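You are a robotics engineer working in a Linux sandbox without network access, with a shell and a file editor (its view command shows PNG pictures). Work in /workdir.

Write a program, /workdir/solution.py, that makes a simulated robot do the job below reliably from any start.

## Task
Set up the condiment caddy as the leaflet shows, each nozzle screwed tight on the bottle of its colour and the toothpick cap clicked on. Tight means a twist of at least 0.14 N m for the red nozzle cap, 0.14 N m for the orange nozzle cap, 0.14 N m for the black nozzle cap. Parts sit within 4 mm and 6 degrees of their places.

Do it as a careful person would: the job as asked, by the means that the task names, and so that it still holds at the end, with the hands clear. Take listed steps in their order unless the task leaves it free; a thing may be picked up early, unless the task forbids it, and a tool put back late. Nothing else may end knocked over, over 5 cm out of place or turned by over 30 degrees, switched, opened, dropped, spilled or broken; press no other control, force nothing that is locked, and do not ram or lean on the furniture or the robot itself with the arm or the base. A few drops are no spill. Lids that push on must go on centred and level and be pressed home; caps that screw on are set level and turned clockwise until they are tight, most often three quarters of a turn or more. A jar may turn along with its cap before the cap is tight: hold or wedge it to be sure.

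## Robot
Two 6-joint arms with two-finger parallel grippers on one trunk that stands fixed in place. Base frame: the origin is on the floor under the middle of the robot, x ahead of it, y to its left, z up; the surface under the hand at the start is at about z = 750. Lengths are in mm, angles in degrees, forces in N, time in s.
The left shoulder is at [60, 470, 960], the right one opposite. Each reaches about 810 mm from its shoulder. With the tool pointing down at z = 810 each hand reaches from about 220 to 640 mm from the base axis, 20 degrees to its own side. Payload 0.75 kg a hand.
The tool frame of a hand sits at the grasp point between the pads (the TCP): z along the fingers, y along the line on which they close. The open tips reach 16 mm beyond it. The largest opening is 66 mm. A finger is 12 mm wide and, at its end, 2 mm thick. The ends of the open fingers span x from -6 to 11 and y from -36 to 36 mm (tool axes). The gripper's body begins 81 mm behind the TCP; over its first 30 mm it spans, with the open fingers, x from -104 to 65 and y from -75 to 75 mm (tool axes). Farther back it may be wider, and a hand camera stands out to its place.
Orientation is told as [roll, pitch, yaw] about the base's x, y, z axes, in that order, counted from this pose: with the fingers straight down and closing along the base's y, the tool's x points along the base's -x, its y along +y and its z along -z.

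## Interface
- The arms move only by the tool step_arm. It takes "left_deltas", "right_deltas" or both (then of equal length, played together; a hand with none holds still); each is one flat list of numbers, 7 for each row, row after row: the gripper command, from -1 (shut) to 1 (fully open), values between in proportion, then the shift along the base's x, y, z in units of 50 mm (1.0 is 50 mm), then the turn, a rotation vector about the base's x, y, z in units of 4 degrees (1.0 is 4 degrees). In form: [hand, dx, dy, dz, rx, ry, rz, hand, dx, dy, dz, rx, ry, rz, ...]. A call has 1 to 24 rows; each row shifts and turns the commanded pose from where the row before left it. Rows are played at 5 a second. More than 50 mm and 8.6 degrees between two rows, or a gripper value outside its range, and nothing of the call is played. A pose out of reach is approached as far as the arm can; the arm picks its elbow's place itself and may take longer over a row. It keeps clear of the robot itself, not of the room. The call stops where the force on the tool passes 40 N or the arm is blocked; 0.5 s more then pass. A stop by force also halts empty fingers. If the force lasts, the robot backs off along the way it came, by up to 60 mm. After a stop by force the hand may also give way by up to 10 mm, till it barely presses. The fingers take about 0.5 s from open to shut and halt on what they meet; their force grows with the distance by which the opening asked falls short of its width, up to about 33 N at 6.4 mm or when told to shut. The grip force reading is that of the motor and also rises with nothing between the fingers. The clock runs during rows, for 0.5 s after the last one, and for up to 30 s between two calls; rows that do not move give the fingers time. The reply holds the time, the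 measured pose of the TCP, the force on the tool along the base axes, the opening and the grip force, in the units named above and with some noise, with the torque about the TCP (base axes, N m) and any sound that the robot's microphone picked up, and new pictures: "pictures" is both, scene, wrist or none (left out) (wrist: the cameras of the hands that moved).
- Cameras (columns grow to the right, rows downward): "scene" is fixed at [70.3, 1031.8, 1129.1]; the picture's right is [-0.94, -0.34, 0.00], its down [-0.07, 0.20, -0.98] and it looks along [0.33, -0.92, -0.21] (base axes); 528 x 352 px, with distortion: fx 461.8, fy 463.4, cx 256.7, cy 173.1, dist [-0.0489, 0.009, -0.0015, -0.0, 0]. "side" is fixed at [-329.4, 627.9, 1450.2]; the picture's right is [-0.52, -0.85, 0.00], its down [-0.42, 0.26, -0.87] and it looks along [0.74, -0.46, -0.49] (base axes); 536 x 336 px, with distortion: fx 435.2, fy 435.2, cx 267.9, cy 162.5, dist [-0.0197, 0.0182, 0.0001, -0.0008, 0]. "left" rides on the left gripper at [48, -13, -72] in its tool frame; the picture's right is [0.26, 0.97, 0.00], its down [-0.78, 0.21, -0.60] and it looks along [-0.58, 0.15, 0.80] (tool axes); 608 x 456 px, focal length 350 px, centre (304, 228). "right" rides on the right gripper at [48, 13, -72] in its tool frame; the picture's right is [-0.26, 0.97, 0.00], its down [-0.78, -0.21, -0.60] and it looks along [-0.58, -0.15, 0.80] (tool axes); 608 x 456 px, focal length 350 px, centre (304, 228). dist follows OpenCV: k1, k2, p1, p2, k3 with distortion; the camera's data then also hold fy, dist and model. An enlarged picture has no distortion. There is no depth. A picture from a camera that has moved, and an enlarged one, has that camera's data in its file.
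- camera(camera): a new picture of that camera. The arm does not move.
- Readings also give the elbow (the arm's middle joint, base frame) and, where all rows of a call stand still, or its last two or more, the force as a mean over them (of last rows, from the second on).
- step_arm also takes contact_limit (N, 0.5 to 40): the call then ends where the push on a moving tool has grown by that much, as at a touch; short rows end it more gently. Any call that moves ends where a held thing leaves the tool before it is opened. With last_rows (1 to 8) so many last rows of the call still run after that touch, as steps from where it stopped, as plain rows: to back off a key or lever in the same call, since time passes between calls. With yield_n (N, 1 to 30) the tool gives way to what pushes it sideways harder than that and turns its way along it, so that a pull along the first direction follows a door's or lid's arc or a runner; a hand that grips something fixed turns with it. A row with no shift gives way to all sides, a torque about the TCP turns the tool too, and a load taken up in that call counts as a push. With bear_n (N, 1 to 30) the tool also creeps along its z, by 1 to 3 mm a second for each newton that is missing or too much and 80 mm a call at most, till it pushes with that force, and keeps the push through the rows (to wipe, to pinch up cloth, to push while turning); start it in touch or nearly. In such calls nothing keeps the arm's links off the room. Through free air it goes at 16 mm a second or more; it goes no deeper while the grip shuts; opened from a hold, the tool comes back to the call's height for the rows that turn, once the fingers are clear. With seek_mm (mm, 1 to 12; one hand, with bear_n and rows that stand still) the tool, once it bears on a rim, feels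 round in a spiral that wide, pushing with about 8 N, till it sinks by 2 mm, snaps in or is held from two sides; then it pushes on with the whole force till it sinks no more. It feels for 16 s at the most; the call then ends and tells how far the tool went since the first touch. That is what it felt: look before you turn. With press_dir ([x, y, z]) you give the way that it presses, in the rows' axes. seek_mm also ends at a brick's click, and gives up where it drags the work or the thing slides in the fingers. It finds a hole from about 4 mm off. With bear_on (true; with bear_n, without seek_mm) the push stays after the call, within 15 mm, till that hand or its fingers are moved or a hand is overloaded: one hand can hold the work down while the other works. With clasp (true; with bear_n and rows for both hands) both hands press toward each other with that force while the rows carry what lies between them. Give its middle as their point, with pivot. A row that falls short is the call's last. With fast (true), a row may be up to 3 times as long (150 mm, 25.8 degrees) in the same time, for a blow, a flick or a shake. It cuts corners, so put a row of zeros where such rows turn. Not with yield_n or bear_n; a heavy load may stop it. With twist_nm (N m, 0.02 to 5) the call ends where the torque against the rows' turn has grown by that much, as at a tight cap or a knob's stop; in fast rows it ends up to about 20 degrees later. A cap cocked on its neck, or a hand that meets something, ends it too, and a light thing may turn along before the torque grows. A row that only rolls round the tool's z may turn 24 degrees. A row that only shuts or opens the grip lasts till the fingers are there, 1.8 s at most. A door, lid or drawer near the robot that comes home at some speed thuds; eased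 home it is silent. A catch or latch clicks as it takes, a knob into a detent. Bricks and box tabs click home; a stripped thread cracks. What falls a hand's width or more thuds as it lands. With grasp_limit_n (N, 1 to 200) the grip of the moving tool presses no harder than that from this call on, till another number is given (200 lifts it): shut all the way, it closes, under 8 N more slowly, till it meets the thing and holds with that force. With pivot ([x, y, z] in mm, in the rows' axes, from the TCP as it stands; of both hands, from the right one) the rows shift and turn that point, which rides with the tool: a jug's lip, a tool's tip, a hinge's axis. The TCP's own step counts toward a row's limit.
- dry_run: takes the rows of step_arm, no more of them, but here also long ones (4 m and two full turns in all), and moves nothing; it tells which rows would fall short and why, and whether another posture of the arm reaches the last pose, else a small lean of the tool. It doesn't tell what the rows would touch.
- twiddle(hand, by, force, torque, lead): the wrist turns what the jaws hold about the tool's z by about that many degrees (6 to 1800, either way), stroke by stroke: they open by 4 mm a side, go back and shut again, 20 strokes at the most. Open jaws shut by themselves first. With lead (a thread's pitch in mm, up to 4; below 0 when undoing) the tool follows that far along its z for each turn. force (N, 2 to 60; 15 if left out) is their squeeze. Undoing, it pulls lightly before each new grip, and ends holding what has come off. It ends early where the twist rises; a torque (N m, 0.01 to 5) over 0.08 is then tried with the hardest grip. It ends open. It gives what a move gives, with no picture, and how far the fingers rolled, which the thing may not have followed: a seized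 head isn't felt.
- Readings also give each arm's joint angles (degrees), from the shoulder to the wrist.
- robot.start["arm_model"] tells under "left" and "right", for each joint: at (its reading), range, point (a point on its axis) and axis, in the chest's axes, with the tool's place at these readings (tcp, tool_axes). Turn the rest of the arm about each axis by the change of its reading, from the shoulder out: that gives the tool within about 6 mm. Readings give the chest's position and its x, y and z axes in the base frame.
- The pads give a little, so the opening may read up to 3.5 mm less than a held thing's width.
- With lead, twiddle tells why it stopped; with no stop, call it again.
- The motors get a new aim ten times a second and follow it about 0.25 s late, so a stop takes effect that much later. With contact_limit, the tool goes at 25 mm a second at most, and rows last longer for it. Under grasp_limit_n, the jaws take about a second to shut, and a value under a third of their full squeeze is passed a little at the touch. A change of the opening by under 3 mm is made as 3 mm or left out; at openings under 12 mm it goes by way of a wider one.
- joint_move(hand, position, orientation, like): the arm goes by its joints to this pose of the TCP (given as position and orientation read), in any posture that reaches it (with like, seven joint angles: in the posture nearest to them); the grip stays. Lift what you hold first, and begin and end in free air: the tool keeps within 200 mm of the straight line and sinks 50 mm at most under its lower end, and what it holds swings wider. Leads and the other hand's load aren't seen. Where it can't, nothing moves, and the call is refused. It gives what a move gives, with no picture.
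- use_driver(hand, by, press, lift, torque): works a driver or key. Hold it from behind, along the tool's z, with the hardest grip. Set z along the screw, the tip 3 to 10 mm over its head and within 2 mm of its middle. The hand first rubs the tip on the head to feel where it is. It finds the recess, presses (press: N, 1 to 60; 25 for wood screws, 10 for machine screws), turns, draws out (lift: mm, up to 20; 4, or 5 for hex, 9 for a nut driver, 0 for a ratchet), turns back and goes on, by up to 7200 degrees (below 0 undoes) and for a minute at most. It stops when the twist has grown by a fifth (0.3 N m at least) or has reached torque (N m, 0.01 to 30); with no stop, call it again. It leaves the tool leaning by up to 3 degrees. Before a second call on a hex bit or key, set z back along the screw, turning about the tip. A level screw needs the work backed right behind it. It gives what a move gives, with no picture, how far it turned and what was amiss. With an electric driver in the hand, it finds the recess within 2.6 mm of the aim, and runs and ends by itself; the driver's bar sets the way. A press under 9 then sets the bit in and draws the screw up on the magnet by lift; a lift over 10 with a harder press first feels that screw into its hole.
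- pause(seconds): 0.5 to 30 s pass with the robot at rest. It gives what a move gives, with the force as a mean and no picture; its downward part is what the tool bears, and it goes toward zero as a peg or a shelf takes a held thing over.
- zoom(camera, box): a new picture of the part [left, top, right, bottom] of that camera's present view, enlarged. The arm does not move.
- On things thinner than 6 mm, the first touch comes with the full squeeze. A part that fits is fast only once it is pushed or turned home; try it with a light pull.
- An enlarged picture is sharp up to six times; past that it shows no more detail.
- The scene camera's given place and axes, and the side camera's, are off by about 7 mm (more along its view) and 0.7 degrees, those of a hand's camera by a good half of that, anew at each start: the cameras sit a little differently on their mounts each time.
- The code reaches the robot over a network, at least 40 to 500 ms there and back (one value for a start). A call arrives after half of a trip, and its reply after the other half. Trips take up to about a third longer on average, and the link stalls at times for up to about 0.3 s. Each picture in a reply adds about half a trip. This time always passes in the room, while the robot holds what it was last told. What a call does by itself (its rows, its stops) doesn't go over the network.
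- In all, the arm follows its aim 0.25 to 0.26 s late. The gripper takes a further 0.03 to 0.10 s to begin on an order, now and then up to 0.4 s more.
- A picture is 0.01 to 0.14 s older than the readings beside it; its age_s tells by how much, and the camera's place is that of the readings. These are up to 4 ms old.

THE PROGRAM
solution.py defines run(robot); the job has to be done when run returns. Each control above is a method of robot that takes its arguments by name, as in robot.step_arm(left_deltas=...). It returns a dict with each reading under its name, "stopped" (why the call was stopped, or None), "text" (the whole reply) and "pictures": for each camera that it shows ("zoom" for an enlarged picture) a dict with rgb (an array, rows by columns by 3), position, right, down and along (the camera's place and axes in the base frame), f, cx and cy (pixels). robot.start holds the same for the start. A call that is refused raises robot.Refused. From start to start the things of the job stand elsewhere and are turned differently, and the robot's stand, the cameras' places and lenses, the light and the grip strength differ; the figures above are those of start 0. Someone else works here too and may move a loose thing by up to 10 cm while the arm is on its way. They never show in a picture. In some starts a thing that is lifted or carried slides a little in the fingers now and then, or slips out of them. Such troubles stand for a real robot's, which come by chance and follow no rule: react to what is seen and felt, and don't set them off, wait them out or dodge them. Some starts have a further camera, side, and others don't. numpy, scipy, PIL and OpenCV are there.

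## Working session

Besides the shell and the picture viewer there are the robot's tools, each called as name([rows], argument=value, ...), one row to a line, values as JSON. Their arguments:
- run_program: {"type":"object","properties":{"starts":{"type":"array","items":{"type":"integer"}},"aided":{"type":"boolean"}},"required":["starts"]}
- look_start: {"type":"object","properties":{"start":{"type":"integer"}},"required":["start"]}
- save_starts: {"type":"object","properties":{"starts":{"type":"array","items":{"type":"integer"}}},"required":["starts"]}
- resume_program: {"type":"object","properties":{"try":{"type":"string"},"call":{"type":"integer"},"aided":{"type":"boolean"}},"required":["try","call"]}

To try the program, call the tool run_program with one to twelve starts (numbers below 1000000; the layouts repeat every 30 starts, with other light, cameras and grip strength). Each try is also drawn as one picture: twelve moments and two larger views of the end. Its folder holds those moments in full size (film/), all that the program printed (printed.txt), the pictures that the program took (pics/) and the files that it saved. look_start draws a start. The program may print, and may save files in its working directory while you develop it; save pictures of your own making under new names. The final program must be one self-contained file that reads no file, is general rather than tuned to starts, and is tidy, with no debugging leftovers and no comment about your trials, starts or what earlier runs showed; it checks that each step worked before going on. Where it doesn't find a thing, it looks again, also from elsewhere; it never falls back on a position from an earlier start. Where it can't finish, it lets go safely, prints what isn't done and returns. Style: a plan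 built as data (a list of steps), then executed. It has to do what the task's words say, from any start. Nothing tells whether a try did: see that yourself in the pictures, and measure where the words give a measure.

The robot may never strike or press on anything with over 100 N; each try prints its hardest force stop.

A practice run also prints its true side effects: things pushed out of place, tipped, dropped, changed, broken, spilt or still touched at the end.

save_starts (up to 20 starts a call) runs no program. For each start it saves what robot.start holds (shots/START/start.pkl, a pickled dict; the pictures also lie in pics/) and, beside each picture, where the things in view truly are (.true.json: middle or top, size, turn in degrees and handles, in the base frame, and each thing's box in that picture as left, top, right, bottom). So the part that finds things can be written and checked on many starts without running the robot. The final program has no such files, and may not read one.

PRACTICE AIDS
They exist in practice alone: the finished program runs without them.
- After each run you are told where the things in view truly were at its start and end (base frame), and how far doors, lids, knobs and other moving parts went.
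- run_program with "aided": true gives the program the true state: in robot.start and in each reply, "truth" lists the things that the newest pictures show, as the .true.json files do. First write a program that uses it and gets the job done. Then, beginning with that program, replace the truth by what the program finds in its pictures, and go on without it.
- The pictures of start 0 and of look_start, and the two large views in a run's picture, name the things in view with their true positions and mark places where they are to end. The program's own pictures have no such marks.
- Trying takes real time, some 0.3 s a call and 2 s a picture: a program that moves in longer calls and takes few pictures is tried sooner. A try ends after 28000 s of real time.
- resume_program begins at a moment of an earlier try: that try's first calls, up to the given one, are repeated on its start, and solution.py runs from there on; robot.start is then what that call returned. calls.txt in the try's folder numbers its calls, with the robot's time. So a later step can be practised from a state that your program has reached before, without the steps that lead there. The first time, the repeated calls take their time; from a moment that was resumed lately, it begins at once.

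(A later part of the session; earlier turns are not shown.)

```bash
cd /workdir; cat src/60_calibrate.py src/65_search.py
```

```text
# ---------------------------------------------------------------- calibrating on the caddy

ERROR_SPREAD = np.r_[np.array([1.5, 1.5, 2, 3, 3, 3]) * DEG, [3] * 3, [0.4 * DEG] * 3,
                     [3] * 3, [0.8 * DEG] * 3]


def tool_axes(azimuth, tilt, lean=0.0, spin=0.0):
    """The tool pointing down, then tipped outward along an azimuth."""
    return rz(azimuth) @ ry(-tilt) @ rx(lean) @ TOOL_DOWN @ rz(spin)


def aimed(arm, target, distance, axes):
    """Joint angles that show a point a little above the middle of the hand's picture."""
    ray = axes @ arm.mount[:3, :3] @ unit(np.array([0, -0.18, 1]))
    return arm.joints(pose(axes, target - distance * ray - axes @ arm.mount[:3, 3]))


def viewpoints(rig, arm, target, distances, count, wide=1.0, room=30):
    """Random clear postures from which the hand's camera is turned to a point."""
    obstacles, found = rig.obstacles(arm), []
    outward = heading(target - arm.shoulder)
    for _ in range(count * 15):
        axes = tool_axes(outward + wide * RANDOM.uniform(-60, 60) * DEG,
                         RANDOM.uniform(-35, 35) * DEG, wide * RANDOM.uniform(-25, 25) * DEG)
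        q = aimed(arm, target, RANDOM.uniform(*distances), axes)
        if (q is not None and arm.tool(q)[0, 3] > NEAREST + 30
                and rig.gap(arm, q, obstacles, WIDEST) > room):
            found.append(q)
            if len(found) == count:
                break
    return found


def view_from(rig, arm, q):
    rig.travel(arm, q, 6)
    if arm.grip < WIDEST:
        rig.open(arm, WIDEST)
    return rig.snap(arm)


def park(rig, arm):
    """Moves an arm out of the other's way."""
    place = arm.shoulder + [270, -30 * arm.side, 110]
    q = arm.joints(pose(tool_axes(0, 0), place))
    if abs(q - arm.aim).max() > 2 * DEG:
        rig.travel(arm, q, 0)


def caddy_candidates(view):
    """Poses at which the picture shows dark pockets in a bright top, laid out as the caddy's."""
    cell, half = 3.0, 56
    xs, ys = np.arange(120, 860, cell), np.arange(-520, 320, cell)
    plane = np.stack([*np.meshgrid(xs, ys), np.full((len(ys), len(xs)), TABLE + CADDY_TOP)], -1)
    light = np.log(lookup(view.image, view.project(plane)[0])[..., :2].sum(2) + 20)
    detail = np.clip(light - cv2.GaussianBlur(light, (0, 0), 6), -0.25, 0.25)
    drawn = np.zeros((2 * half + 1,) * 2, np.float32)
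    for x, y, *size in [(0, 0, 135, 80, 0), *POCKETS.values()]:
        corners = ring(0, *size, x=x, y=y)[:, :2] / cell + half
        cv2.fillPoly(drawn, [(corners * 8).astype(np.int32)], float(size[0] == 135), shift=3)
    drawn -= cv2.GaussianBlur(drawn, (0, 0), 4)
    found = []
    for yaw, scale in itertools.product(range(0, 360, 5), (0.94, 1, 1.06)):
        turn = cv2.getRotationMatrix2D((half, half), -yaw, scale)
        match = cv2.matchTemplate(detail, cv2.warpAffine(drawn, turn, drawn.shape), cv2.TM_CCORR)
        _, score, _, (column, row) = cv2.minMaxLoc(match)
        top = plane[row + half, column + half]
        top = top + (top - view.camera[:3, 3]) * (1 / scale - 1)
        found.append((score / scale, pose(rz(yaw * DEG), top - CADDY_TOP * UP)))
    return [T for _, T in sorted(found, key=lambda item: -item[0])[:5]]


def sight_caddy(view, guess, spread):
    """The caddy's pose as one picture alone shows it."""
    best = fit([view], CADDY, guess, spread) if guess is not None else Fit(None)
    if best.support < 0.5:
        best = max([best] + [fit([view], CADDY, T, freedom(5, 9, 2.5 * DEG, 2.5 * DEG))
                             for T in caddy_candidates(view)], key=lambda found: found.support)
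    if best.support > 0.25:
        best = fit([view], CADDY, best.pose, freedom(3, 4, DEG, DEG), passes=(0.4, 0, 0), blur=0)
    return best


def adjust(rig, sightings, state):
    """Finds the caddy's place and both arms' errors from what the cameras saw of the caddy."""
    spread = np.r_[500, 500, 10, ERROR_SPREAD, ERROR_SPREAD]

    def adopt(x):
        rig.things["caddy"].pose = pose(rz(x[2]), (x[0], x[1], TABLE))
        for arm, errors in zip(rig.arms, x[3:].reshape(2, -1)):
            arm.set_errors(errors)

    def residuals(scaled):
        adopt(scaled * spread)
        caddy, out = rig.things["caddy"].pose, [scaled]
        for arm, q, seen, weights in sightings:
            T = arm.tool(q) @ arm.mount @ seen
            miss = weights @ np.r_[apply(T, CADDY.middle) - apply(caddy, CADDY.middle),
                                   rotvec(T[:3, :3] @ caddy[:3, :3].T)]
            out.append(miss / (1 + miss @ miss / 30) ** 0.25)
        return np.concatenate(out)

    state = least_squares(residuals, state / spread, max_nfev=12).x * spread
    adopt(state)
    return state


def calibrate(rig, count=8):
    """Looks at the caddy from many sides with each hand; returns the views."""
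    caddy, sightings, views, state = rig.things["caddy"], [], [], None
    floor = np.diag([0.25] * 3 + [0.05 * DEG] * 3) ** 2
    for arm in rig.arms[::-1]:
        park(rig, rig.other(arm))
        used = []
        for _ in range(2 * count):
            if caddy.pose is None:
                target = np.array([490, -100, TABLE]) + RANDOM.normal(0, 8, 3) * len(views) * (1 - UP)
                choices = viewpoints(rig, arm, target, (400, 460), 20, 0.4)
                q = max(choices, key=lambda q: -(arm.tool(q) @ arm.mount)[2, 2])
            else:
                choices = viewpoints(rig, arm, caddy.middle, (240, 400), 40, min(1, 0.4 + len(used) / 3))
                q = max(choices, key=lambda q: min(
                    norm((q - old) * [2, 1.5, 1.5, 1, 1, 0.6]) for old in used or [-q]))
            view = view_from(rig, arm, q)
            views.append(view)
            doubt = 1 / (1 + len(used))
            seen = sight_caddy(view, caddy.pose, freedom(14, 10, 2.5 * DEG, 2.5 * DEG) * doubt)
            if seen.support < 0.4:
                continue
            used.append(q)
            weights = np.linalg.cholesky(np.linalg.inv(
                4 * np.linalg.inv(seen.information + 1e-6 * np.eye(6)) + floor)).T
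            sightings.append((arm, view.q, inverse(view.camera) @ seen.pose, weights))
            if state is None:
                state = np.r_[seen.pose[:2, 3], heading(seen.pose[:3, 0]), np.zeros(36)]
            state = adjust(rig, sightings, state)
            if len(used) == count:
                break
        if len(used) < 4:
            raise Trouble("the caddy is not to be seen")
    views = [view.taken_at(view.q) for view in views]
    for arm in rig.arms:
        around = [view.colours(apply(caddy.pose, ring(0, 170))[None]) for view in views if view.arm is arm]
        arm.gain *= TABLE_COLOUR / np.median(np.vstack([rgb[seen] for rgb, seen in around]), axis=0)
    return views


# ---------------------------------------------------------------- looking for things

SURE = 0.22


def survey(rig, views, count=6):
    """Adds views of those parts of the table that have been seen least."""
    cells = box(np.arange(220, 790, 40), np.arange(-560, 430, 40), [TABLE + 20])

    def shows(view):
        pixels, depth = view.project(cells)
        seen = view.inside(pixels, 20) & (depth > 0) & view.clear(cells)
        return seen * np.minimum(1, 430 / norm(cells - view.camera[:3, 3])) ** 3

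    for arm in [arm for arm in rig.arms if arm.load is None]:
        park(rig, rig.other(arm))
        views.append(rig.snap(arm))
        choices = []
        for target in RANDOM.permutation(cells[cells[:, 1] * arm.side > -150])[:120]:
            choices += [(q, shows(views[-1].taken_at(q))) for q in viewpoints(rig, arm, target, (290, 420), 1)]
        known = sum(map(shows, views))
        chosen = []
        for _ in range(count):
            q, seen = max(choices, key=lambda choice: choice[1] @ (1 + known) ** -2.0)
            choices = [choice for choice in choices if abs(choice[0] - q).max() > 12 * DEG]
            chosen.append(q)
            known = known + seen
        for q in sorted(chosen, key=lambda q: q[0] * arm.side):
            views.append(view_from(rig, arm, q))


def views_around(rig, points, count, distances=(230, 360), facing=None):
    """Views of some points, which may face some way, from different sides; so many by each free hand."""
    target, placed = (points.min(axis=0) + points.max(axis=0)) / 2, rig.placed()
    views, known = [], np.zeros(len(points))

    def merit(choice):
        _, eye, seen = choice
        apart = min([1] + [angle(eye - target, view.camera[:3, 3] - target) for view in views])
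        return (0.05 + (seen / (1 + known)).mean()) * apart

    def sees(eye):
        square = 1 if facing is None else np.clip(1.5 * facing @ unit(eye - target), 0, 1)
        return unhidden(points, eye, placed) * square

    for arm in [arm for arm in rig.arms if arm.load is None]:
        park(rig, rig.other(arm))
        choices = [(q, eye, sees(eye))
                   for q in viewpoints(rig, arm, target, distances, 30)
                   for eye in [(arm.tool(q) @ arm.mount)[:3, 3]]]
        for _ in range(min(count, len(choices))):
            q, _, seen = max(choices, key=merit)
            views.append(view_from(rig, arm, q))
            known += seen
    return views


def near_seat(thing, T, reach):
    """Whether a pose is about over the thing's seat."""
    return (thing.base is not None and thing.base.pose is not None
            and norm(T[:2, 3] - thing.goal[:2, 3]) < reach)


def recognise_card(rig, views):
    """Finds the card beside the handle, and with it the rack in which both stand."""
    handle, card, rack = (rig.things[name] for name in ("handle", "card", "rack"))
    places = [P @ inverse(HANDLE_IN_RACK) @ CARD_IN_RACK for P in handle.variants(handle.pose)]
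    merit, T = best_supported(rig, views, card, places, 3)
    if merit > SURE / 3:
        card.pose, rack.pose, rack.confirmed = T, T @ inverse(CARD_IN_RACK), True


def note(rig, views, thing, T):
    """Notes where a thing was found, and what follows from that."""
    rig.move(thing, T)
    if thing.shape is LEAFLET:
        rig.room[LEAFLET_STAND] = T @ inverse(pose(LEAFLET_LEAN))
    if thing.shape is HANDLE and rig.things["card"].taken_from is None and T[2, 2] > 0.999:
        recognise_card(rig, views)


def recognise(rig, views, thing):
    """Notes where the views show a thing as it is at the start; tells whether they do."""
    merit, T = detect(rig, views, thing, thing.rests)
    if thing.shape is LEAFLET and T is not None and merit < 0.35:
        beside = [T @ pose(p=(x, 0, 0)) for x in range(-160, 161, 20)]
        merit, T = best_supported(rig, views, thing, beside, 12)
    if merit > SURE * (0.5 if thing.shape is LEAFLET else 1):
        note(rig, views, thing, T)
    return thing.pose is not None


def look_round(rig):
    """Calibrates the arms and finds all things."""
    views = calibrate(rig)
    for _ in range(3):
        survey(rig, views)
        rig.table = table_corners(views)
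        rig.room[WALL] = pose(p=(0, min(-600, rig.table[0][1]), 0))
        missing = [thing for thing in rig.things.values()
                   if thing.pose is None and not recognise(rig, views, thing)]
        if not any(thing.grips for thing in missing):
            break
    rig.unknown = []


def on_table(thing, T):
    return shifted(T, (TABLE - apply(T, thing.shape.corners)[:, 2].min()) * UP)


def rested(thing, T):
    """The pose in which a thing would lie or stand if it sank from here onto the table."""
    ups = [P[2, :3] for rest in (*thing.rests, *thing.falls) for P in thing.variants(rest)]
    up = T[:3, :3] @ max(ups, key=lambda up: up @ T[2, :3])
    return on_table(thing, turned(T, swing(up, UP), apply(T, thing.shape.middle)))


def trace(rig, views, thing, near, reach, likely):
    """The merit and pose with which a thing that fell or was pushed is best seen around a point."""
    area = near[:2] - reach - thing.shape.radius / 2, near[:2] + reach + thing.shape.radius / 2
    best = better(best_supported(rig, views, thing, likely),
                  detect(rig, views, thing, (*thing.rests, *thing.falls), area))
    if not thing.grips or (best[0] > 0.5 and best[1][2, 2] > 0.999):
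        return best
    leaning = tumbles(rig, views, thing, area)
    leaning += [shifted(best[1], z * UP) for z in (0, 8, 18, 32) if best[0]]
    free = best_supported(rig, views, thing, leaning, 4.5, 1, False)
    sunk = [rested(thing, T) for T in (free[1], *leaning[:4]) if T is not None]
    return better(best, best_supported(rig, views, thing, sunk, 5, 1), free)


def end_faces(thing):
    """Points on a thing's foot and on its top, and the way that each faces."""
    half, height = thing.shape.high[1], thing.shape.high[2]
    disc = np.vstack([ring(0, half * share)[::4] for share in (0.2, 0.35, 0.5, 0.65)])
    return [(disc, -UP), (disc + height * UP, UP)]


def right_way_round(rig, views, thing, T):
    """This pose or the one turned end for end: an open end looks less even than a closed one."""
    flipped, others = T @ pose(rx(np.pi), thing.shape.high * UP), rig.placed([thing])
    evidence = 0.01 * T[2, 2]
    if thing.shape is TISSUE_BOX:
        evidence += painted(views, thing, T, others)[0] - painted(views, thing, flipped, others)[0]
    elif not thing.hollow:
        return T
    for disc, normal in end_faces(thing) if thing.hollow else ():
        points, shades = apply(T, disc), []
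        for view in views:
            (rgb,), (seen,) = view.colours(points[None])
            seen &= view.clear(points, others)
            if seen.mean() > 0.8 and T[:3, :3] @ normal @ unit(view.camera[:3, 3] - points[0]) > 0.3:
                shades.append(norm(np.log(rgb[seen] + 15).std(axis=0)))
        if shades:
            open_end = disc[0, 2] == thing.hollow[0]
            evidence += np.log((np.median(shades) + 0.01) / thing.hollow[1]) * (1 if open_end else -1)
    return T if evidence >= 0 else flipped


def look_closer(rig, views, thing, T):
    """Adds close views of a thing's likely pose, of its ends too; returns what they bear out."""
    rig.move(thing, T)
    dots = thing.dots(20)
    points, facing = [dots], [np.tile(UP, (len(dots), 1))]
    for disc, normal in end_faces(thing) if thing.hollow else ():
        points.append(apply(T, disc[::4]))
        facing.append(np.tile(T[:3, :3] @ normal, (len(disc[::4]), 1)))
    middle, size = thing.middle, thing.shape.radius
    try:
        views += views_around(rig, np.vstack(points), 3, (170 + size, 250 + size), np.vstack(facing))
    finally:
        thing.pose = None
    return trace(rig, views, thing, middle, 40, [T])


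def locate(rig, thing):
    """Looks for a thing again: around where it was last seen, then on the whole table."""
    views, best, last = [], (0.0, None), thing.last_seen
    for reach in (130, 220, None) if last is not None else (None,):
        if last is not None:
            near = np.r_[apply(last, thing.shape.middle)[:2], TABLE]
            wary = box((-130, 130), (-130, 130), (0, min(thing.shape.high[2], 125)))
            rig.unknown = [(Shape([wary], step=999), pose(p=near))]
        if reach is None:
            survey(rig, views)
            found = detect(rig, views, thing, (*thing.rests, *thing.falls))
        else:
            around = near + box((-0.6, 0, 0.6), (-0.6, 0, 0.6), [15 / reach]) * reach
            views += views_around(rig, around, 3, (130 + reach, 230 + reach))
            likely = [last, thing.taken_from, thing.goal if near_seat(thing, last, 25) else None]
            found = trace(rig, views, thing, near, reach, [T for T in likely if T is not None])
        if found[0] > SURE / 2 and not (found[0] > 0.45 and found[1][2, 2] > 0.999):
            found = look_closer(rig, views, thing, found[1])
        rig.unknown, best = [], better(best, found)
        if best[0] > 0.3:
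            break
    if best[0] < SURE:
        raise Trouble(f"the {thing.name} is not to be found")
    note(rig, views, thing, right_way_round(rig, views, thing, best[1]))
    thing.confirmed = last is not None and distance(thing, thing.pose, last) < 5
    if near_seat(thing, thing.pose, 9) and abs(thing.pose[2, 3] - thing.goal[2, 3]) < 9:
        check_seat(rig, views, thing)


def take_stock(rig):
    """Looks over the table for whether the loose things still are where they were."""
    views = []
    survey(rig, views, 4)
    for thing in rig.things.values():
        if thing.grips and thing.pose is not None and not thing.seated and not rig.holder(thing):
            if clearest(views, thing, thing.pose, rig.placed([thing]), 1) and best_supported(
                    rig, views, thing, [thing.pose])[0] < SURE / 2:
                rig.forget(thing)
                locate(rig, thing)
```

```bash
cd /workdir; cat src/70_plan.py
```

```text
# ---------------------------------------------------------------- choosing grasps

STANDOFF = 50.0
STEEP = 75 * DEG  # a thing that is held at more than this angle to its axis cannot be stood up
TO_TAKE, TO_LEAVE = (20, 14, 9), (14, 9, 3)  # how much wider than a thing the fingers may open


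@dataclass(eq=False)
class Grasp:
    """tool: the tool's pose in the thing's frame; point: where it holds the thing."""
    tool: np.ndarray
    point: np.ndarray
    width: float
    cost: float = 0.0

    @property
    def tilt(self):
        return angle(self.tool[:3, 2], -UP)


@dataclass
class Stance:
    """An arm with a grasp on a thing that is at a pose, its fingers opening so wide."""
    arm: Arm
    grasp: Grasp
    pose: np.ndarray
    opening: float
    cost: float

    @property
    def tool(self):
        return self.pose @ self.grasp.tool


def lying(thing):
    return bool(thing.pose[2, 2] < 0.7)


def grasps_of(rig, thing, fine):
    """Grasps that keep the hand clear of the thing itself and the fingertips above its foot."""
    itself = Obstacles([(part.shape, inverse(thing.pose) @ part.pose) for part in rig.riders(thing)])
    steepest, found = 180 if lying(thing) else 70, []
    grips = [grip for grip in (*thing.grips, *thing.rescues * (fine and lying(thing))) if fine or grip.cost < 2]
    for grip, tilt in itertools.product(grips, range(-steepest, steepest + 1, 5 if fine else 10)):
        point, axes = np.array([grip.x, 0, grip.z]), rot(np.multiply(grip.turn, DEG)) @ tool_axes(0, tilt * DEG)
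        for bite in np.arange(grip.bite, min(grip.bite, 3) - 0.1, -0.5):
            T = pose(axes, point) @ pose(p=(-PAD, 0, bite - TIP))
            centres, radii = hand_balls(T, grip.width + 10)
            gaps = itself.gaps(centres, radii, floor=False)
            if (gaps[:FINGERS_END].min() > 2 and gaps[FINGERS_END:].min() > 3
                    and (axes[2, 2] > -0.05 or centres[:6, 2].min() > 2.5)):
                found.append(Grasp(T, point, grip.width, grip.cost))
                break
    return found


def posture_cost(q):
    """Grows with a tilted tool, a stretched arm and joints near their ends."""
    _, wrist, T = chain(q)
    tilt = np.arccos(np.clip(-T[2, 2], -1, 1))
    room = np.minimum(q - JOINT_LOW, JOINT_HIGH - q)[3:] / DEG
    return (0.8 * (tilt / (50 * DEG)) ** 2 + max(0, norm(wrist) - LONGEST + 30) ** 2 / 900
            + (np.maximum(0, 1 - room / [50, 15, 35]) ** 2).sum() + 0.1 * abs(q[5]) + 0.1 * abs(q[3]))


def squeeze_cost(arm, q, opening, obstacles):
    """Grows as the hand comes near other things; infinite if it would touch them."""
    centres, radii = arm.balls(q, opening)
    gaps = obstacles.gaps(centres, radii, floor=False)
    heights = centres[:, 2] - radii - TABLE + obstacles.leeway
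    fingers, body = gaps[:FINGERS_END].min(), np.minimum(gaps, heights)[FINGERS_END:].min()
    if min(fingers, heights.min()) < 2 or body < 3:
        return np.inf
    return 2.5 * max(0, 1 - fingers / 9) ** 2 + 3 * max(0, 1 - body / 18) ** 2


def best_stance(arm, grasp, poses, obstacles, rise, spares):
    """The best of the poses for coming in with open fingers and for rising with the thing."""
    reachable, best = [], None
    for P in poses:
        T = P @ grasp.tool
        q = arm.joints(T) if T[2, 2] < 0.05 else None
        if q is not None:
            reachable.append((posture_cost(q) + grasp.cost, P, T, q))
    for cost, P, T, q in sorted(reachable, key=lambda item: item[0]):
        for spare, extra in zip(spares, (0, 0.3, 1)):
            if best is not None and cost + extra >= best.cost:
                break
            opening = min(WIDEST, grasp.width + spare)
            tight = squeeze_cost(arm, q, opening, obstacles)
            if tight == np.inf or (best is not None and cost + extra + tight >= best.cost):
                continue
            ways = [(arm.joints(shifted(T, way * share)), width) for share in (0.3, 0.6, 1)
                    for way, width in ((-STANDOFF * T[:3, 2], opening), (rise * UP, grasp.width))]
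            if any(way is None or abs(way - q).max() > 50 * DEG for way, _ in ways):
                break
            tight = max([tight] + [squeeze_cost(arm, way, width, obstacles) for way, width in ways])
            if tight < np.inf and (best is None or cost + extra + tight < best.cost):
                best = Stance(arm, grasp, P, opening, cost + extra + tight)
    return best


def stances(rig, thing, T, among, rise, spares=TO_TAKE, strain=0.0):
    """For each (arm, grasp) that can hold the thing at a pose, the best way to do so.

    With strain, the fingers meet the thing askew by that angle and turn it as they take it.
    """
    obstacles, variants, found = rig.obstacles(but=[thing]), thing.variants(T), {}
    for arm, grasp in among:
        poses = variants if not strain else [
            turned(P, rz(turn), apply(P, grasp.point)) for P in variants for turn in (strain, -strain)]
        stance = best_stance(arm, grasp, poses, obstacles, rise, spares)
        if stance:
            stance.cost += strain / (3 * DEG)
            found[arm, grasp] = stance
    return found


def seats(rig, thing, among):
    return stances(rig, thing, thing.goal, among, thing.depth + 25, TO_LEAVE)


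def lift_of(thing):
    """How far a thing is raised straight up to be free of what it stands in."""
    if near_seat(thing, thing.pose, 15):
        return max(30, thing.goal[2, 3] + thing.depth + 15 - thing.pose[2, 3])
    return 30


def cheapest(found, count=2):
    """Only the few best stances of each arm at each tilt."""
    groups = {}
    for arm, grasp in sorted(found, key=lambda key: found[key].cost):
        groups.setdefault((arm, round(grasp.tilt / (14 * DEG))), []).append((arm, grasp))
    return [key for group in groups.values() for key in group[:count]]


def free_spots(rig, thing, arms, count):
    """Roomy places on the table within reach of these arms."""
    spots = table_grid(rig.table[0] + 40, rig.table[1] - 40)[::2, ::2].reshape(-1, 3)
    room = rig.obstacles(but=[thing]).gaps(spots + 12 * UP, floor=False)
    room -= min(norm(thing.shape.high[:2]), 45)
    far = np.max([norm((spots - arm.shoulder)[:, :2]) for arm in arms], axis=0)
    score = (np.minimum(room, 75) - 0.25 * np.maximum(far - 540, 0) - 0.4 * np.maximum(380 - far, 0)
             - 0.02 * norm(spots - thing.middle) - 999 * (room < 9))
    chosen = []
    for k in np.argsort(-score)[:2000]:
        if len(chosen) < count and room[k] >= 9 and all(norm(spots[k] - old) > 45 for old in chosen):
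            chosen.append(spots[k])
    return chosen


def put_stance(rig, arm, thing, grasp, spot, rest, yaw=None):
    """How to set a thing down; one that rights itself may be let go while it still leans."""
    leans = [0.0]
    if rest[2, 2] > 0.9 and thing.topple and grasp.tilt > 45 * DEG:
        leans = thing.topple * np.array([0.3, 0.65, 1])
    hinge = unit(np.cross(grasp.tool[:3, 2], -UP))
    obstacles, best = rig.obstacles(but=[thing]), None
    for lean in leans:
        poses = [on_table(thing, P @ pose(rot(lean * hinge)))
                 for a in (np.arange(0, thing.period or 0.1, 15 * DEG) if yaw is None else [yaw])
                 for P in thing.variants(pose(rz(a), spot) @ rest)]
        stance = best_stance(arm, grasp, poses, obstacles, 25, TO_LEAVE)
        if stance and obstacles.gaps(apply(stance.pose, thing.shape.skin), floor=False).min() > 6:
            stance.cost += 2 * lean ** 2
            best = stance if best is None or stance.cost < best.cost else best
    return best


def via_table(rig, thing, picks, places):
    """The best way to stand the thing on the table where the next transfer seats it."""
    best, takers = (np.inf, None), cheapest(places)
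    givers = cheapest({key: picks[key] for key in picks if key[1].tilt <= 65 * DEG + thing.topple})
    for giver, taker in itertools.product(rig.arms, repeat=2):
        first, second = ([key for key in keys if key[0] is arm]
                         for keys, arm in ((givers, giver), (takers, taker)))
        for spot in free_spots(rig, thing, [giver, taker], 5) if first and second else ():
            for yaw in np.arange(0, thing.period or 0.1, 15 * DEG):
                onward = stances(rig, thing, pose(rz(yaw), spot), second, 30)
                rest = min([5.0 if lying(thing) else np.inf] + [
                    stance.cost + places[key].cost for key, stance in onward.items()])
                for key in first:
                    if picks[key].cost + rest < best[0]:
                        put = put_stance(rig, giver, thing, key[1], spot, np.eye(4), yaw)
                        if put and picks[key].cost + put.cost + rest < best[0]:
                            best = picks[key].cost + put.cost + rest, (picks[key], put)
    return best


def turn_round(rig, thing, picks, grasps):
    """The best way to lay a lying thing down again so that it can be stood up."""
    best = (np.inf, None)
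    rest = pose(ry(angle(rested(thing, thing.pose)[:3, 2], UP)), (-thing.shape.middle[2] / 3, 0, 0))
    raising = [grasp for grasp in grasps if grasp.tilt <= 55 * DEG + thing.topple]
    for arm in dict.fromkeys(key[0] for key in picks):
        for spot, yaw in itertools.product(free_spots(rig, thing, [arm], 3), np.arange(12) * 30 * DEG):
            laid = on_table(thing, pose(rz(yaw), spot) @ rest)
            onward = stances(rig, thing, laid, [(arm, grasp) for grasp in raising[::2]], 30)
            for key in cheapest(picks, 1) if onward else ():
                cost = 8 + picks[key].cost + min(stance.cost for stance in onward.values())
                if key[0] is arm and cost < best[0]:
                    put = put_stance(rig, arm, thing, key[1], spot, rest, yaw)
                    if put and cost + put.cost < best[0]:
                        best = cost + put.cost, (picks[key], put)
    return best


def hands_apart(first, second):
    """The least space between two hands that are both on a thing."""
    (a, ra), (b, rb) = (hand_balls(grasp.tool, grasp.width + 16) for grasp in (first, second))
    return (cdist(a, b) - ra[:, None] - rb).min()


def meeting(thing, giver, given, taker, taken, obstacles, nearest):
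    """The best place in the air for two hands to hold a thing, pointing at each other."""
    anyhow = thing.topple is None or given.tilt > STEEP
    across = given.tool[:3, 2] - taken.tool[:3, 2]
    down = given.tool[:3, 2] + taken.tool[:3, 2] - (0.01, 0, 0.2) if anyhow else -UP
    down = unit(down - across * (across @ down) / (across @ across) * anyhow)
    across = unit(across - down * (across @ down))
    inward = np.array([0, -giver.side, 0])
    square = (np.array([inward, -UP, np.cross(inward, -UP)]).T
              @ np.array([across, down, np.cross(across, down)]))
    best = None
    for x, z, roll in itertools.product((nearest, nearest + 70), (900, 960, 1030), (0, -25, -50)):
        R = ry(roll * DEG * anyhow) @ square
        P, cost = pose(R, np.array([x, 0, z]) - R @ (given.point + taken.point) / 2), 0.0
        for arm, T in ((giver, P @ given.tool), (taker, P @ taken.tool)):
            q, away = arm.joints(T), arm.joints(shifted(T, -STANDOFF * T[:3, 2]))
            if q is None or away is None:
                break
            cost += 0.5 * posture_cost(q) + squeeze_cost(arm, q, WIDEST, obstacles)
        else:
            if cost < (best.cost if best else np.inf):
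                best = Stance(taker, taken, P, min(WIDEST, taken.width + 20), cost)
    return best


def via_hands(rig, thing, picks, places):
    """The best way to pass the thing to the other hand."""
    best, obstacles, tried = (np.inf, None), rig.obstacles(but=[thing]), 0
    nearest = max(330, rig.table[0][0] + 80)
    pairs = [(pick.cost + place.cost, pick, place) for pick in picks.values()
             for place in places.values() if pick.arm is not place.arm]
    for cost, pick, place in sorted(pairs, key=lambda pair: pair[0])[:2500]:
        if cost + 1 >= best[0] or tried > 60:
            break
        for variant in thing.variants(np.eye(4))[::1 if thing.period else 6]:
            grasp = place.grasp
            taken = Grasp(variant @ grasp.tool, apply(variant, grasp.point), grasp.width)
            apart = hands_apart(pick.grasp, taken)
            total = cost + 4 * max(0, 1 - apart / 25) ** 2
            if apart >= 9 and total + 1 < best[0]:
                tried += 1
                meet = meeting(thing, pick.arm, pick.grasp, place.arm, taken, obstacles, nearest)
                if meet and total + meet.cost < best[0] and obstacles.gaps(
                        apply(meet.pose, thing.shape.skin)).min() > 25:
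                    best = total + meet.cost, (pick, meet)
    return best


def righting(rig, thing, picks, grasps):
    """The best way to pass a fallen thing to a hand that can then hold it upright."""
    upright = {(arm, grasp): Stance(arm, grasp, thing.goal, WIDEST, 3 + grasp.cost + grasp.tilt ** 2)
               for arm in rig.arms for grasp in grasps[::2] if grasp.tilt < 46 * DEG}
    return via_hands(rig, thing, {key: picks[key] for key in picks if key[1].tilt > STEEP}, upright)


def ways_on(rig, thing, picks, places, grasps):
    """The ways to go on from these picks: (cost, "seat" | "table" | "hands", pick, where to)."""
    ways = [(picks[key].cost + places[key].cost, "seat", picks[key], places[key])
            for key in picks if key in places]
    stands, fallen = thing.topple is not None, lying(thing)
    detours = ([("table", via_table, places)] * stands + [("table", turn_round, grasps)] * (stands and fallen)
               + [("hands", via_hands, places)] + [("hands", righting, grasps)] * fallen)
    for rank, (kind, detour, onward) in enumerate(detours):
        if min([way[0] for way in ways], default=np.inf) > 5 + 7 * rank:
            cost, found = detour(rig, thing, picks, onward)
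            if found:
                ways.append((cost + 2 + 2 * rank, kind, *found))
    return ways


def insist(plan, rig, *subject):
    """Plans with the usual margins or, failing that, with smaller ones."""
    for leeway in (0, 1.5, 3):
        with rig.lenient(leeway) if leeway else contextlib.nullcontext():
            found = plan(rig, *subject)
        if found:
            return found
    return None


def racked(rig):
    """The things that stand in the rack."""
    rack = rig.things["rack"]
    return [thing for thing in (rig.things["handle"], rig.things["card"])
            if thing.pose is not None and rack.pose is not None and not rig.holder(thing)
            and not lying(thing) and norm(thing.pose[:3, 3] - rack.middle) < 45]


def handy(rig, thing):
    """Whether a hand can take a thing squarely and with ease."""
    among = itertools.product(rig.arms, grasps_of(rig, thing, False))
    return any(stance.cost < 3 for stance in stances(rig, thing, thing.pose, among, 30).values())


def shift_rack(rig, T):
    """Notes a new pose of the rack, and so of what stands in it."""
    rack = rig.things["rack"]
    for thing in racked(rig):
        thing.pose = T @ inverse(rack.pose) @ thing.pose
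    rack.pose = T


def slide_grasps(rig, thing):
    """How each hand may hold a thing to slide it: the rack by an end, anything else anyhow."""
    if thing.shape is RACK:
        return itertools.product(rig.arms, [
            Grasp(pose(tool_axes(0, tilt * DEG), point) @ pose(p=(-PAD, 0, -TIP)), point, 40)
            for tilt in range(-60, 61, 5) for x in (-64, 21)
            for point in [np.array([x, 0, 3.5 + 6 * abs(np.sin(tilt * DEG))])]])
    frame, point = thing.variants(thing.pose)[0], thing.grips[0].z * UP
    return [(arm, Grasp(inverse(frame) @ pose(axes, apply(frame, point) + rise * UP)
                        @ pose(p=(-PAD, 0, 4 - TIP)), point, 52, rise / 4))
            for arm, turn, tilt, rise in itertools.product(rig.arms, (-20, 0, 20), range(30, 66, 5), (0, 4, 8))
            for axes in [tool_axes(heading(thing.middle - arm.shoulder) + turn * DEG, tilt * DEG)]]


def plan_slide(rig, thing, goals):
    """The first of these poses to which a thing can be slid, and how to hold it; else None."""
    parts = [thing, *racked(rig) * (thing.shape is RACK)]
    obstacles = rig.obstacles(but=parts)
    skin = np.vstack([apply(part.pose, part.shape.skin) for part in parts])
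    holds = stances(rig, thing, thing.pose, slide_grasps(rig, thing), 0).values()
    for goal in goals:
        best = (np.inf, None)
        for stance in holds:
            arm, T = stance.arm, goal @ inverse(thing.pose) @ stance.tool
            path = straight(arm, stance.tool, T, 20)
            if path and straight(arm, T, shifted(T, -STANDOFF * T[:3, 2])):
                cost = stance.cost + max(posture_cost(q) + squeeze_cost(arm, q, WIDEST, obstacles) for q in path)
                swept = np.vstack([apply(arm.tool(q) @ inverse(stance.tool), skin) for q in path])
                if cost < best[0] and obstacles.gaps(swept, floor=False).min() > 8:
                    best = cost, stance
        if best[1]:
            return goal, best[1]
    return None


def nearer_places(rig, thing):
    """Poses on the table near a thing, those with most room and nearest to an arm first."""
    shifts = np.vstack([ring(0, length)[::2] for length in (40, 80, 120, 160)])
    spots = (thing.middle + shifts) * (1 - UP) + (TABLE + 12) * UP
    room = np.minimum(rig.obstacles(but=[thing]).gaps(spots, floor=False), rig.inside_table(spots))
    far = np.min([norm((spots - arm.shoulder)[:, :2]) for arm in rig.arms], axis=0)
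    return [shifted(thing.pose, shifts[k]) for k in np.argsort(far - np.minimum(room, 80))[:50]]


def nearer_rack(rig):
    """The least shift and turn of the rack that makes its things handy; None if there is none."""
    rack = rig.things["rack"]
    start, middle = rack.pose, rack.middle
    inward = min(((arm.shoulder - middle) * (1 - UP) for arm in rig.arms), key=norm)
    for shift, turn in sorted(itertools.product(range(20, 200, 20), (0, -20, 20, -40, 40)),
                              key=lambda move: move[0] + 1.6 * abs(move[1])):
        goal = shifted(turned(start, rz(turn * DEG), middle), shift * unit(inward))
        shift_rack(rig, shifted(goal, -10 * unit(inward)))
        good = all(handy(rig, thing) for thing in racked(rig))
        shift_rack(rig, start)
        if good and plan_slide(rig, rack, [goal]):
            return goal
    return None


def plan_transfer(rig, thing):
    """The best next move for a thing; awkward grasps are tried only if plain ones fail."""
    ways, strains = [], () if thing in racked(rig) else (8, 15, 22, 30, 40, 50, 62)
    for level, strain in enumerate((0, 0, *strains)):
        if level < 2:
            grasps = grasps_of(rig, thing, level > 0)
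            everyone = list(itertools.product(rig.arms, grasps))
            places = seats(rig, thing, everyone)
        picks = stances(rig, thing, thing.pose, everyone, lift_of(thing), TO_TAKE, strain * DEG)
        ways += ways_on(rig, thing, picks, places, grasps)
        if ways and min(way[0] for way in ways) < 9 + 2.5 * level:
            break
    return min(ways, key=lambda way: way[0], default=None)


def plan_pick(rig, thing):
    """Some way to pick a thing up, whatever comes of it."""
    for fine, strain in [(False, 0), *((True, strain) for strain in (0, 15, 30, 45, 62))]:
        everyone = itertools.product(rig.arms, grasps_of(rig, thing, fine))
        picks = stances(rig, thing, thing.pose, everyone, lift_of(thing), TO_TAKE, strain * DEG)
        if picks or (fine and thing in racked(rig)):
            return min(picks.values(), key=lambda stance: stance.cost, default=None)
    return None


def hemmed_in(rig, thing, earlier):
    """Whether a hand could hardly pick a loose thing up once these others are in their seats."""
    if not thing.grips or thing in racked(rig):
        return False
    kept = {other: other.pose for other in earlier if other.grips and other.base.pose is not None}
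    for other in kept:
        other.pose = other.goal
    pick = insist(plan_pick, rig, thing)
    for other in kept:
        other.pose = kept[other]
    return pick is None or pick.cost > 11


def plan_onward(rig, arm):
    """The best next move for a thing as it really sits in a hand."""
    thing, key = arm.load, (arm, Grasp(inverse(arm.hold), arm.grasp.point, arm.grasp.width))
    picks = {key: Stance(*key, thing.pose, arm.opening, 0.0)}
    with rig.lenient(1.5):
        ways = [(place.cost, "seat", place) for place in seats(rig, thing, [key]).values()]
    for fine in (False, True):
        if min([way[0] for way in ways], default=np.inf) > 6 + 5 * fine:
            grasps = grasps_of(rig, thing, fine)
            places = seats(rig, thing, itertools.product(rig.arms, grasps))
            ways += [(cost + 2, kind, to) for cost, kind, _, to in ways_on(rig, thing, picks, places, grasps)]
    return min(ways, key=lambda way: way[0], default=None)


def plan_leaving(rig, arm):
    """Some way to leave what a hand holds on the table, standing or lying."""
    thing, grasp = arm.load, Grasp(inverse(arm.hold), arm.grasp.point, arm.grasp.width)
    rests = [np.eye(4), *(rest for rest in (*thing.rests, *thing.falls) if rest[2, 2] < 0.7),
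             pose(thing.pose[:3, :3], -thing.pose[:3, :3] @ thing.shape.middle)]
    spots = free_spots(rig, thing, rig.arms, 3) + free_spots(rig, thing, [arm], 6)
    ways = itertools.product(rests, spots, np.arange(12) * 30 * DEG)
    return next(filter(None, (put_stance(rig, arm, thing, grasp, spot, rest, yaw)
                              for rest, spot, yaw in ways)), None)


def best_order(rig, things):
    """The order in which the things, once seated, are least in the way of those that follow."""
    kept = {thing: thing.pose for thing in things}

    @functools.cache
    def cost(thing, before):
        for other in things:
            other.pose = other.goal if other in before else kept[other]
        if thing.shape is NOZZLE:
            return plan_strokes(rig, thing)[0]
        near = min(rig.arms, key=lambda arm: norm(arm.shoulder - thing.middle))
        grasps = [grasp for grasp in grasps_of(rig, thing, False) if grasp.tool[0, 2] >= 0]
        places = seats(rig, thing, itertools.product(rig.arms, grasps))
        return min([30] + [place.cost + 4 * (place.arm is not near) for place in places.values()])

    order = min(itertools.permutations(things), key=lambda order: sum(
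        cost(thing, frozenset(order[:k])) for k, thing in enumerate(order)))
    for thing in things:
        thing.pose = kept[thing]
    return order


def plan_strokes(rig, nozzle):
    """The arm and the arc of tool poses with which a nozzle is best turned clockwise."""
    best, obstacles, grip = (99.0, None, None), rig.obstacles(but=[nozzle]), nozzle.grips[0]
    point = nozzle.goal[:3, 3] + (grip.z - 3) * UP
    for arm, tilt in itertools.product(rig.arms, range(-40, 66, 5)):
        tools = [pose(tool_axes(a * DEG, tilt * DEG), point) @ pose(p=(-PAD, 0, grip.bite - TIP))
                 for a in heading(point - arm.shoulder) / DEG + 180 * (tilt < 0) + np.arange(90, -91, -10)]
        joints = [arm.joints(T) for T in tools]
        costs = [np.inf if q is None else posture_cost(q)
                 + squeeze_cost(arm, q, grip.width + 12, obstacles) for q in joints]
        for first, last in itertools.combinations(range(len(tools)), 2):
            if not 3 <= last - first <= 12 or max(costs[first:last + 1]) == np.inf:
                continue
            if abs(np.diff(joints[first:last + 1], axis=0)).max() > 25 * DEG:
                continue
            cost = max(costs[first:last + 1]) + 14 / (last - first)
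            if cost < best[0] and all(arm.joints(shifted(T, -STANDOFF * T[:3, 2])) is not None
                                      for T in (tools[first], tools[last])):
                best = cost, arm, tools[first:last + 1]
    return best
```

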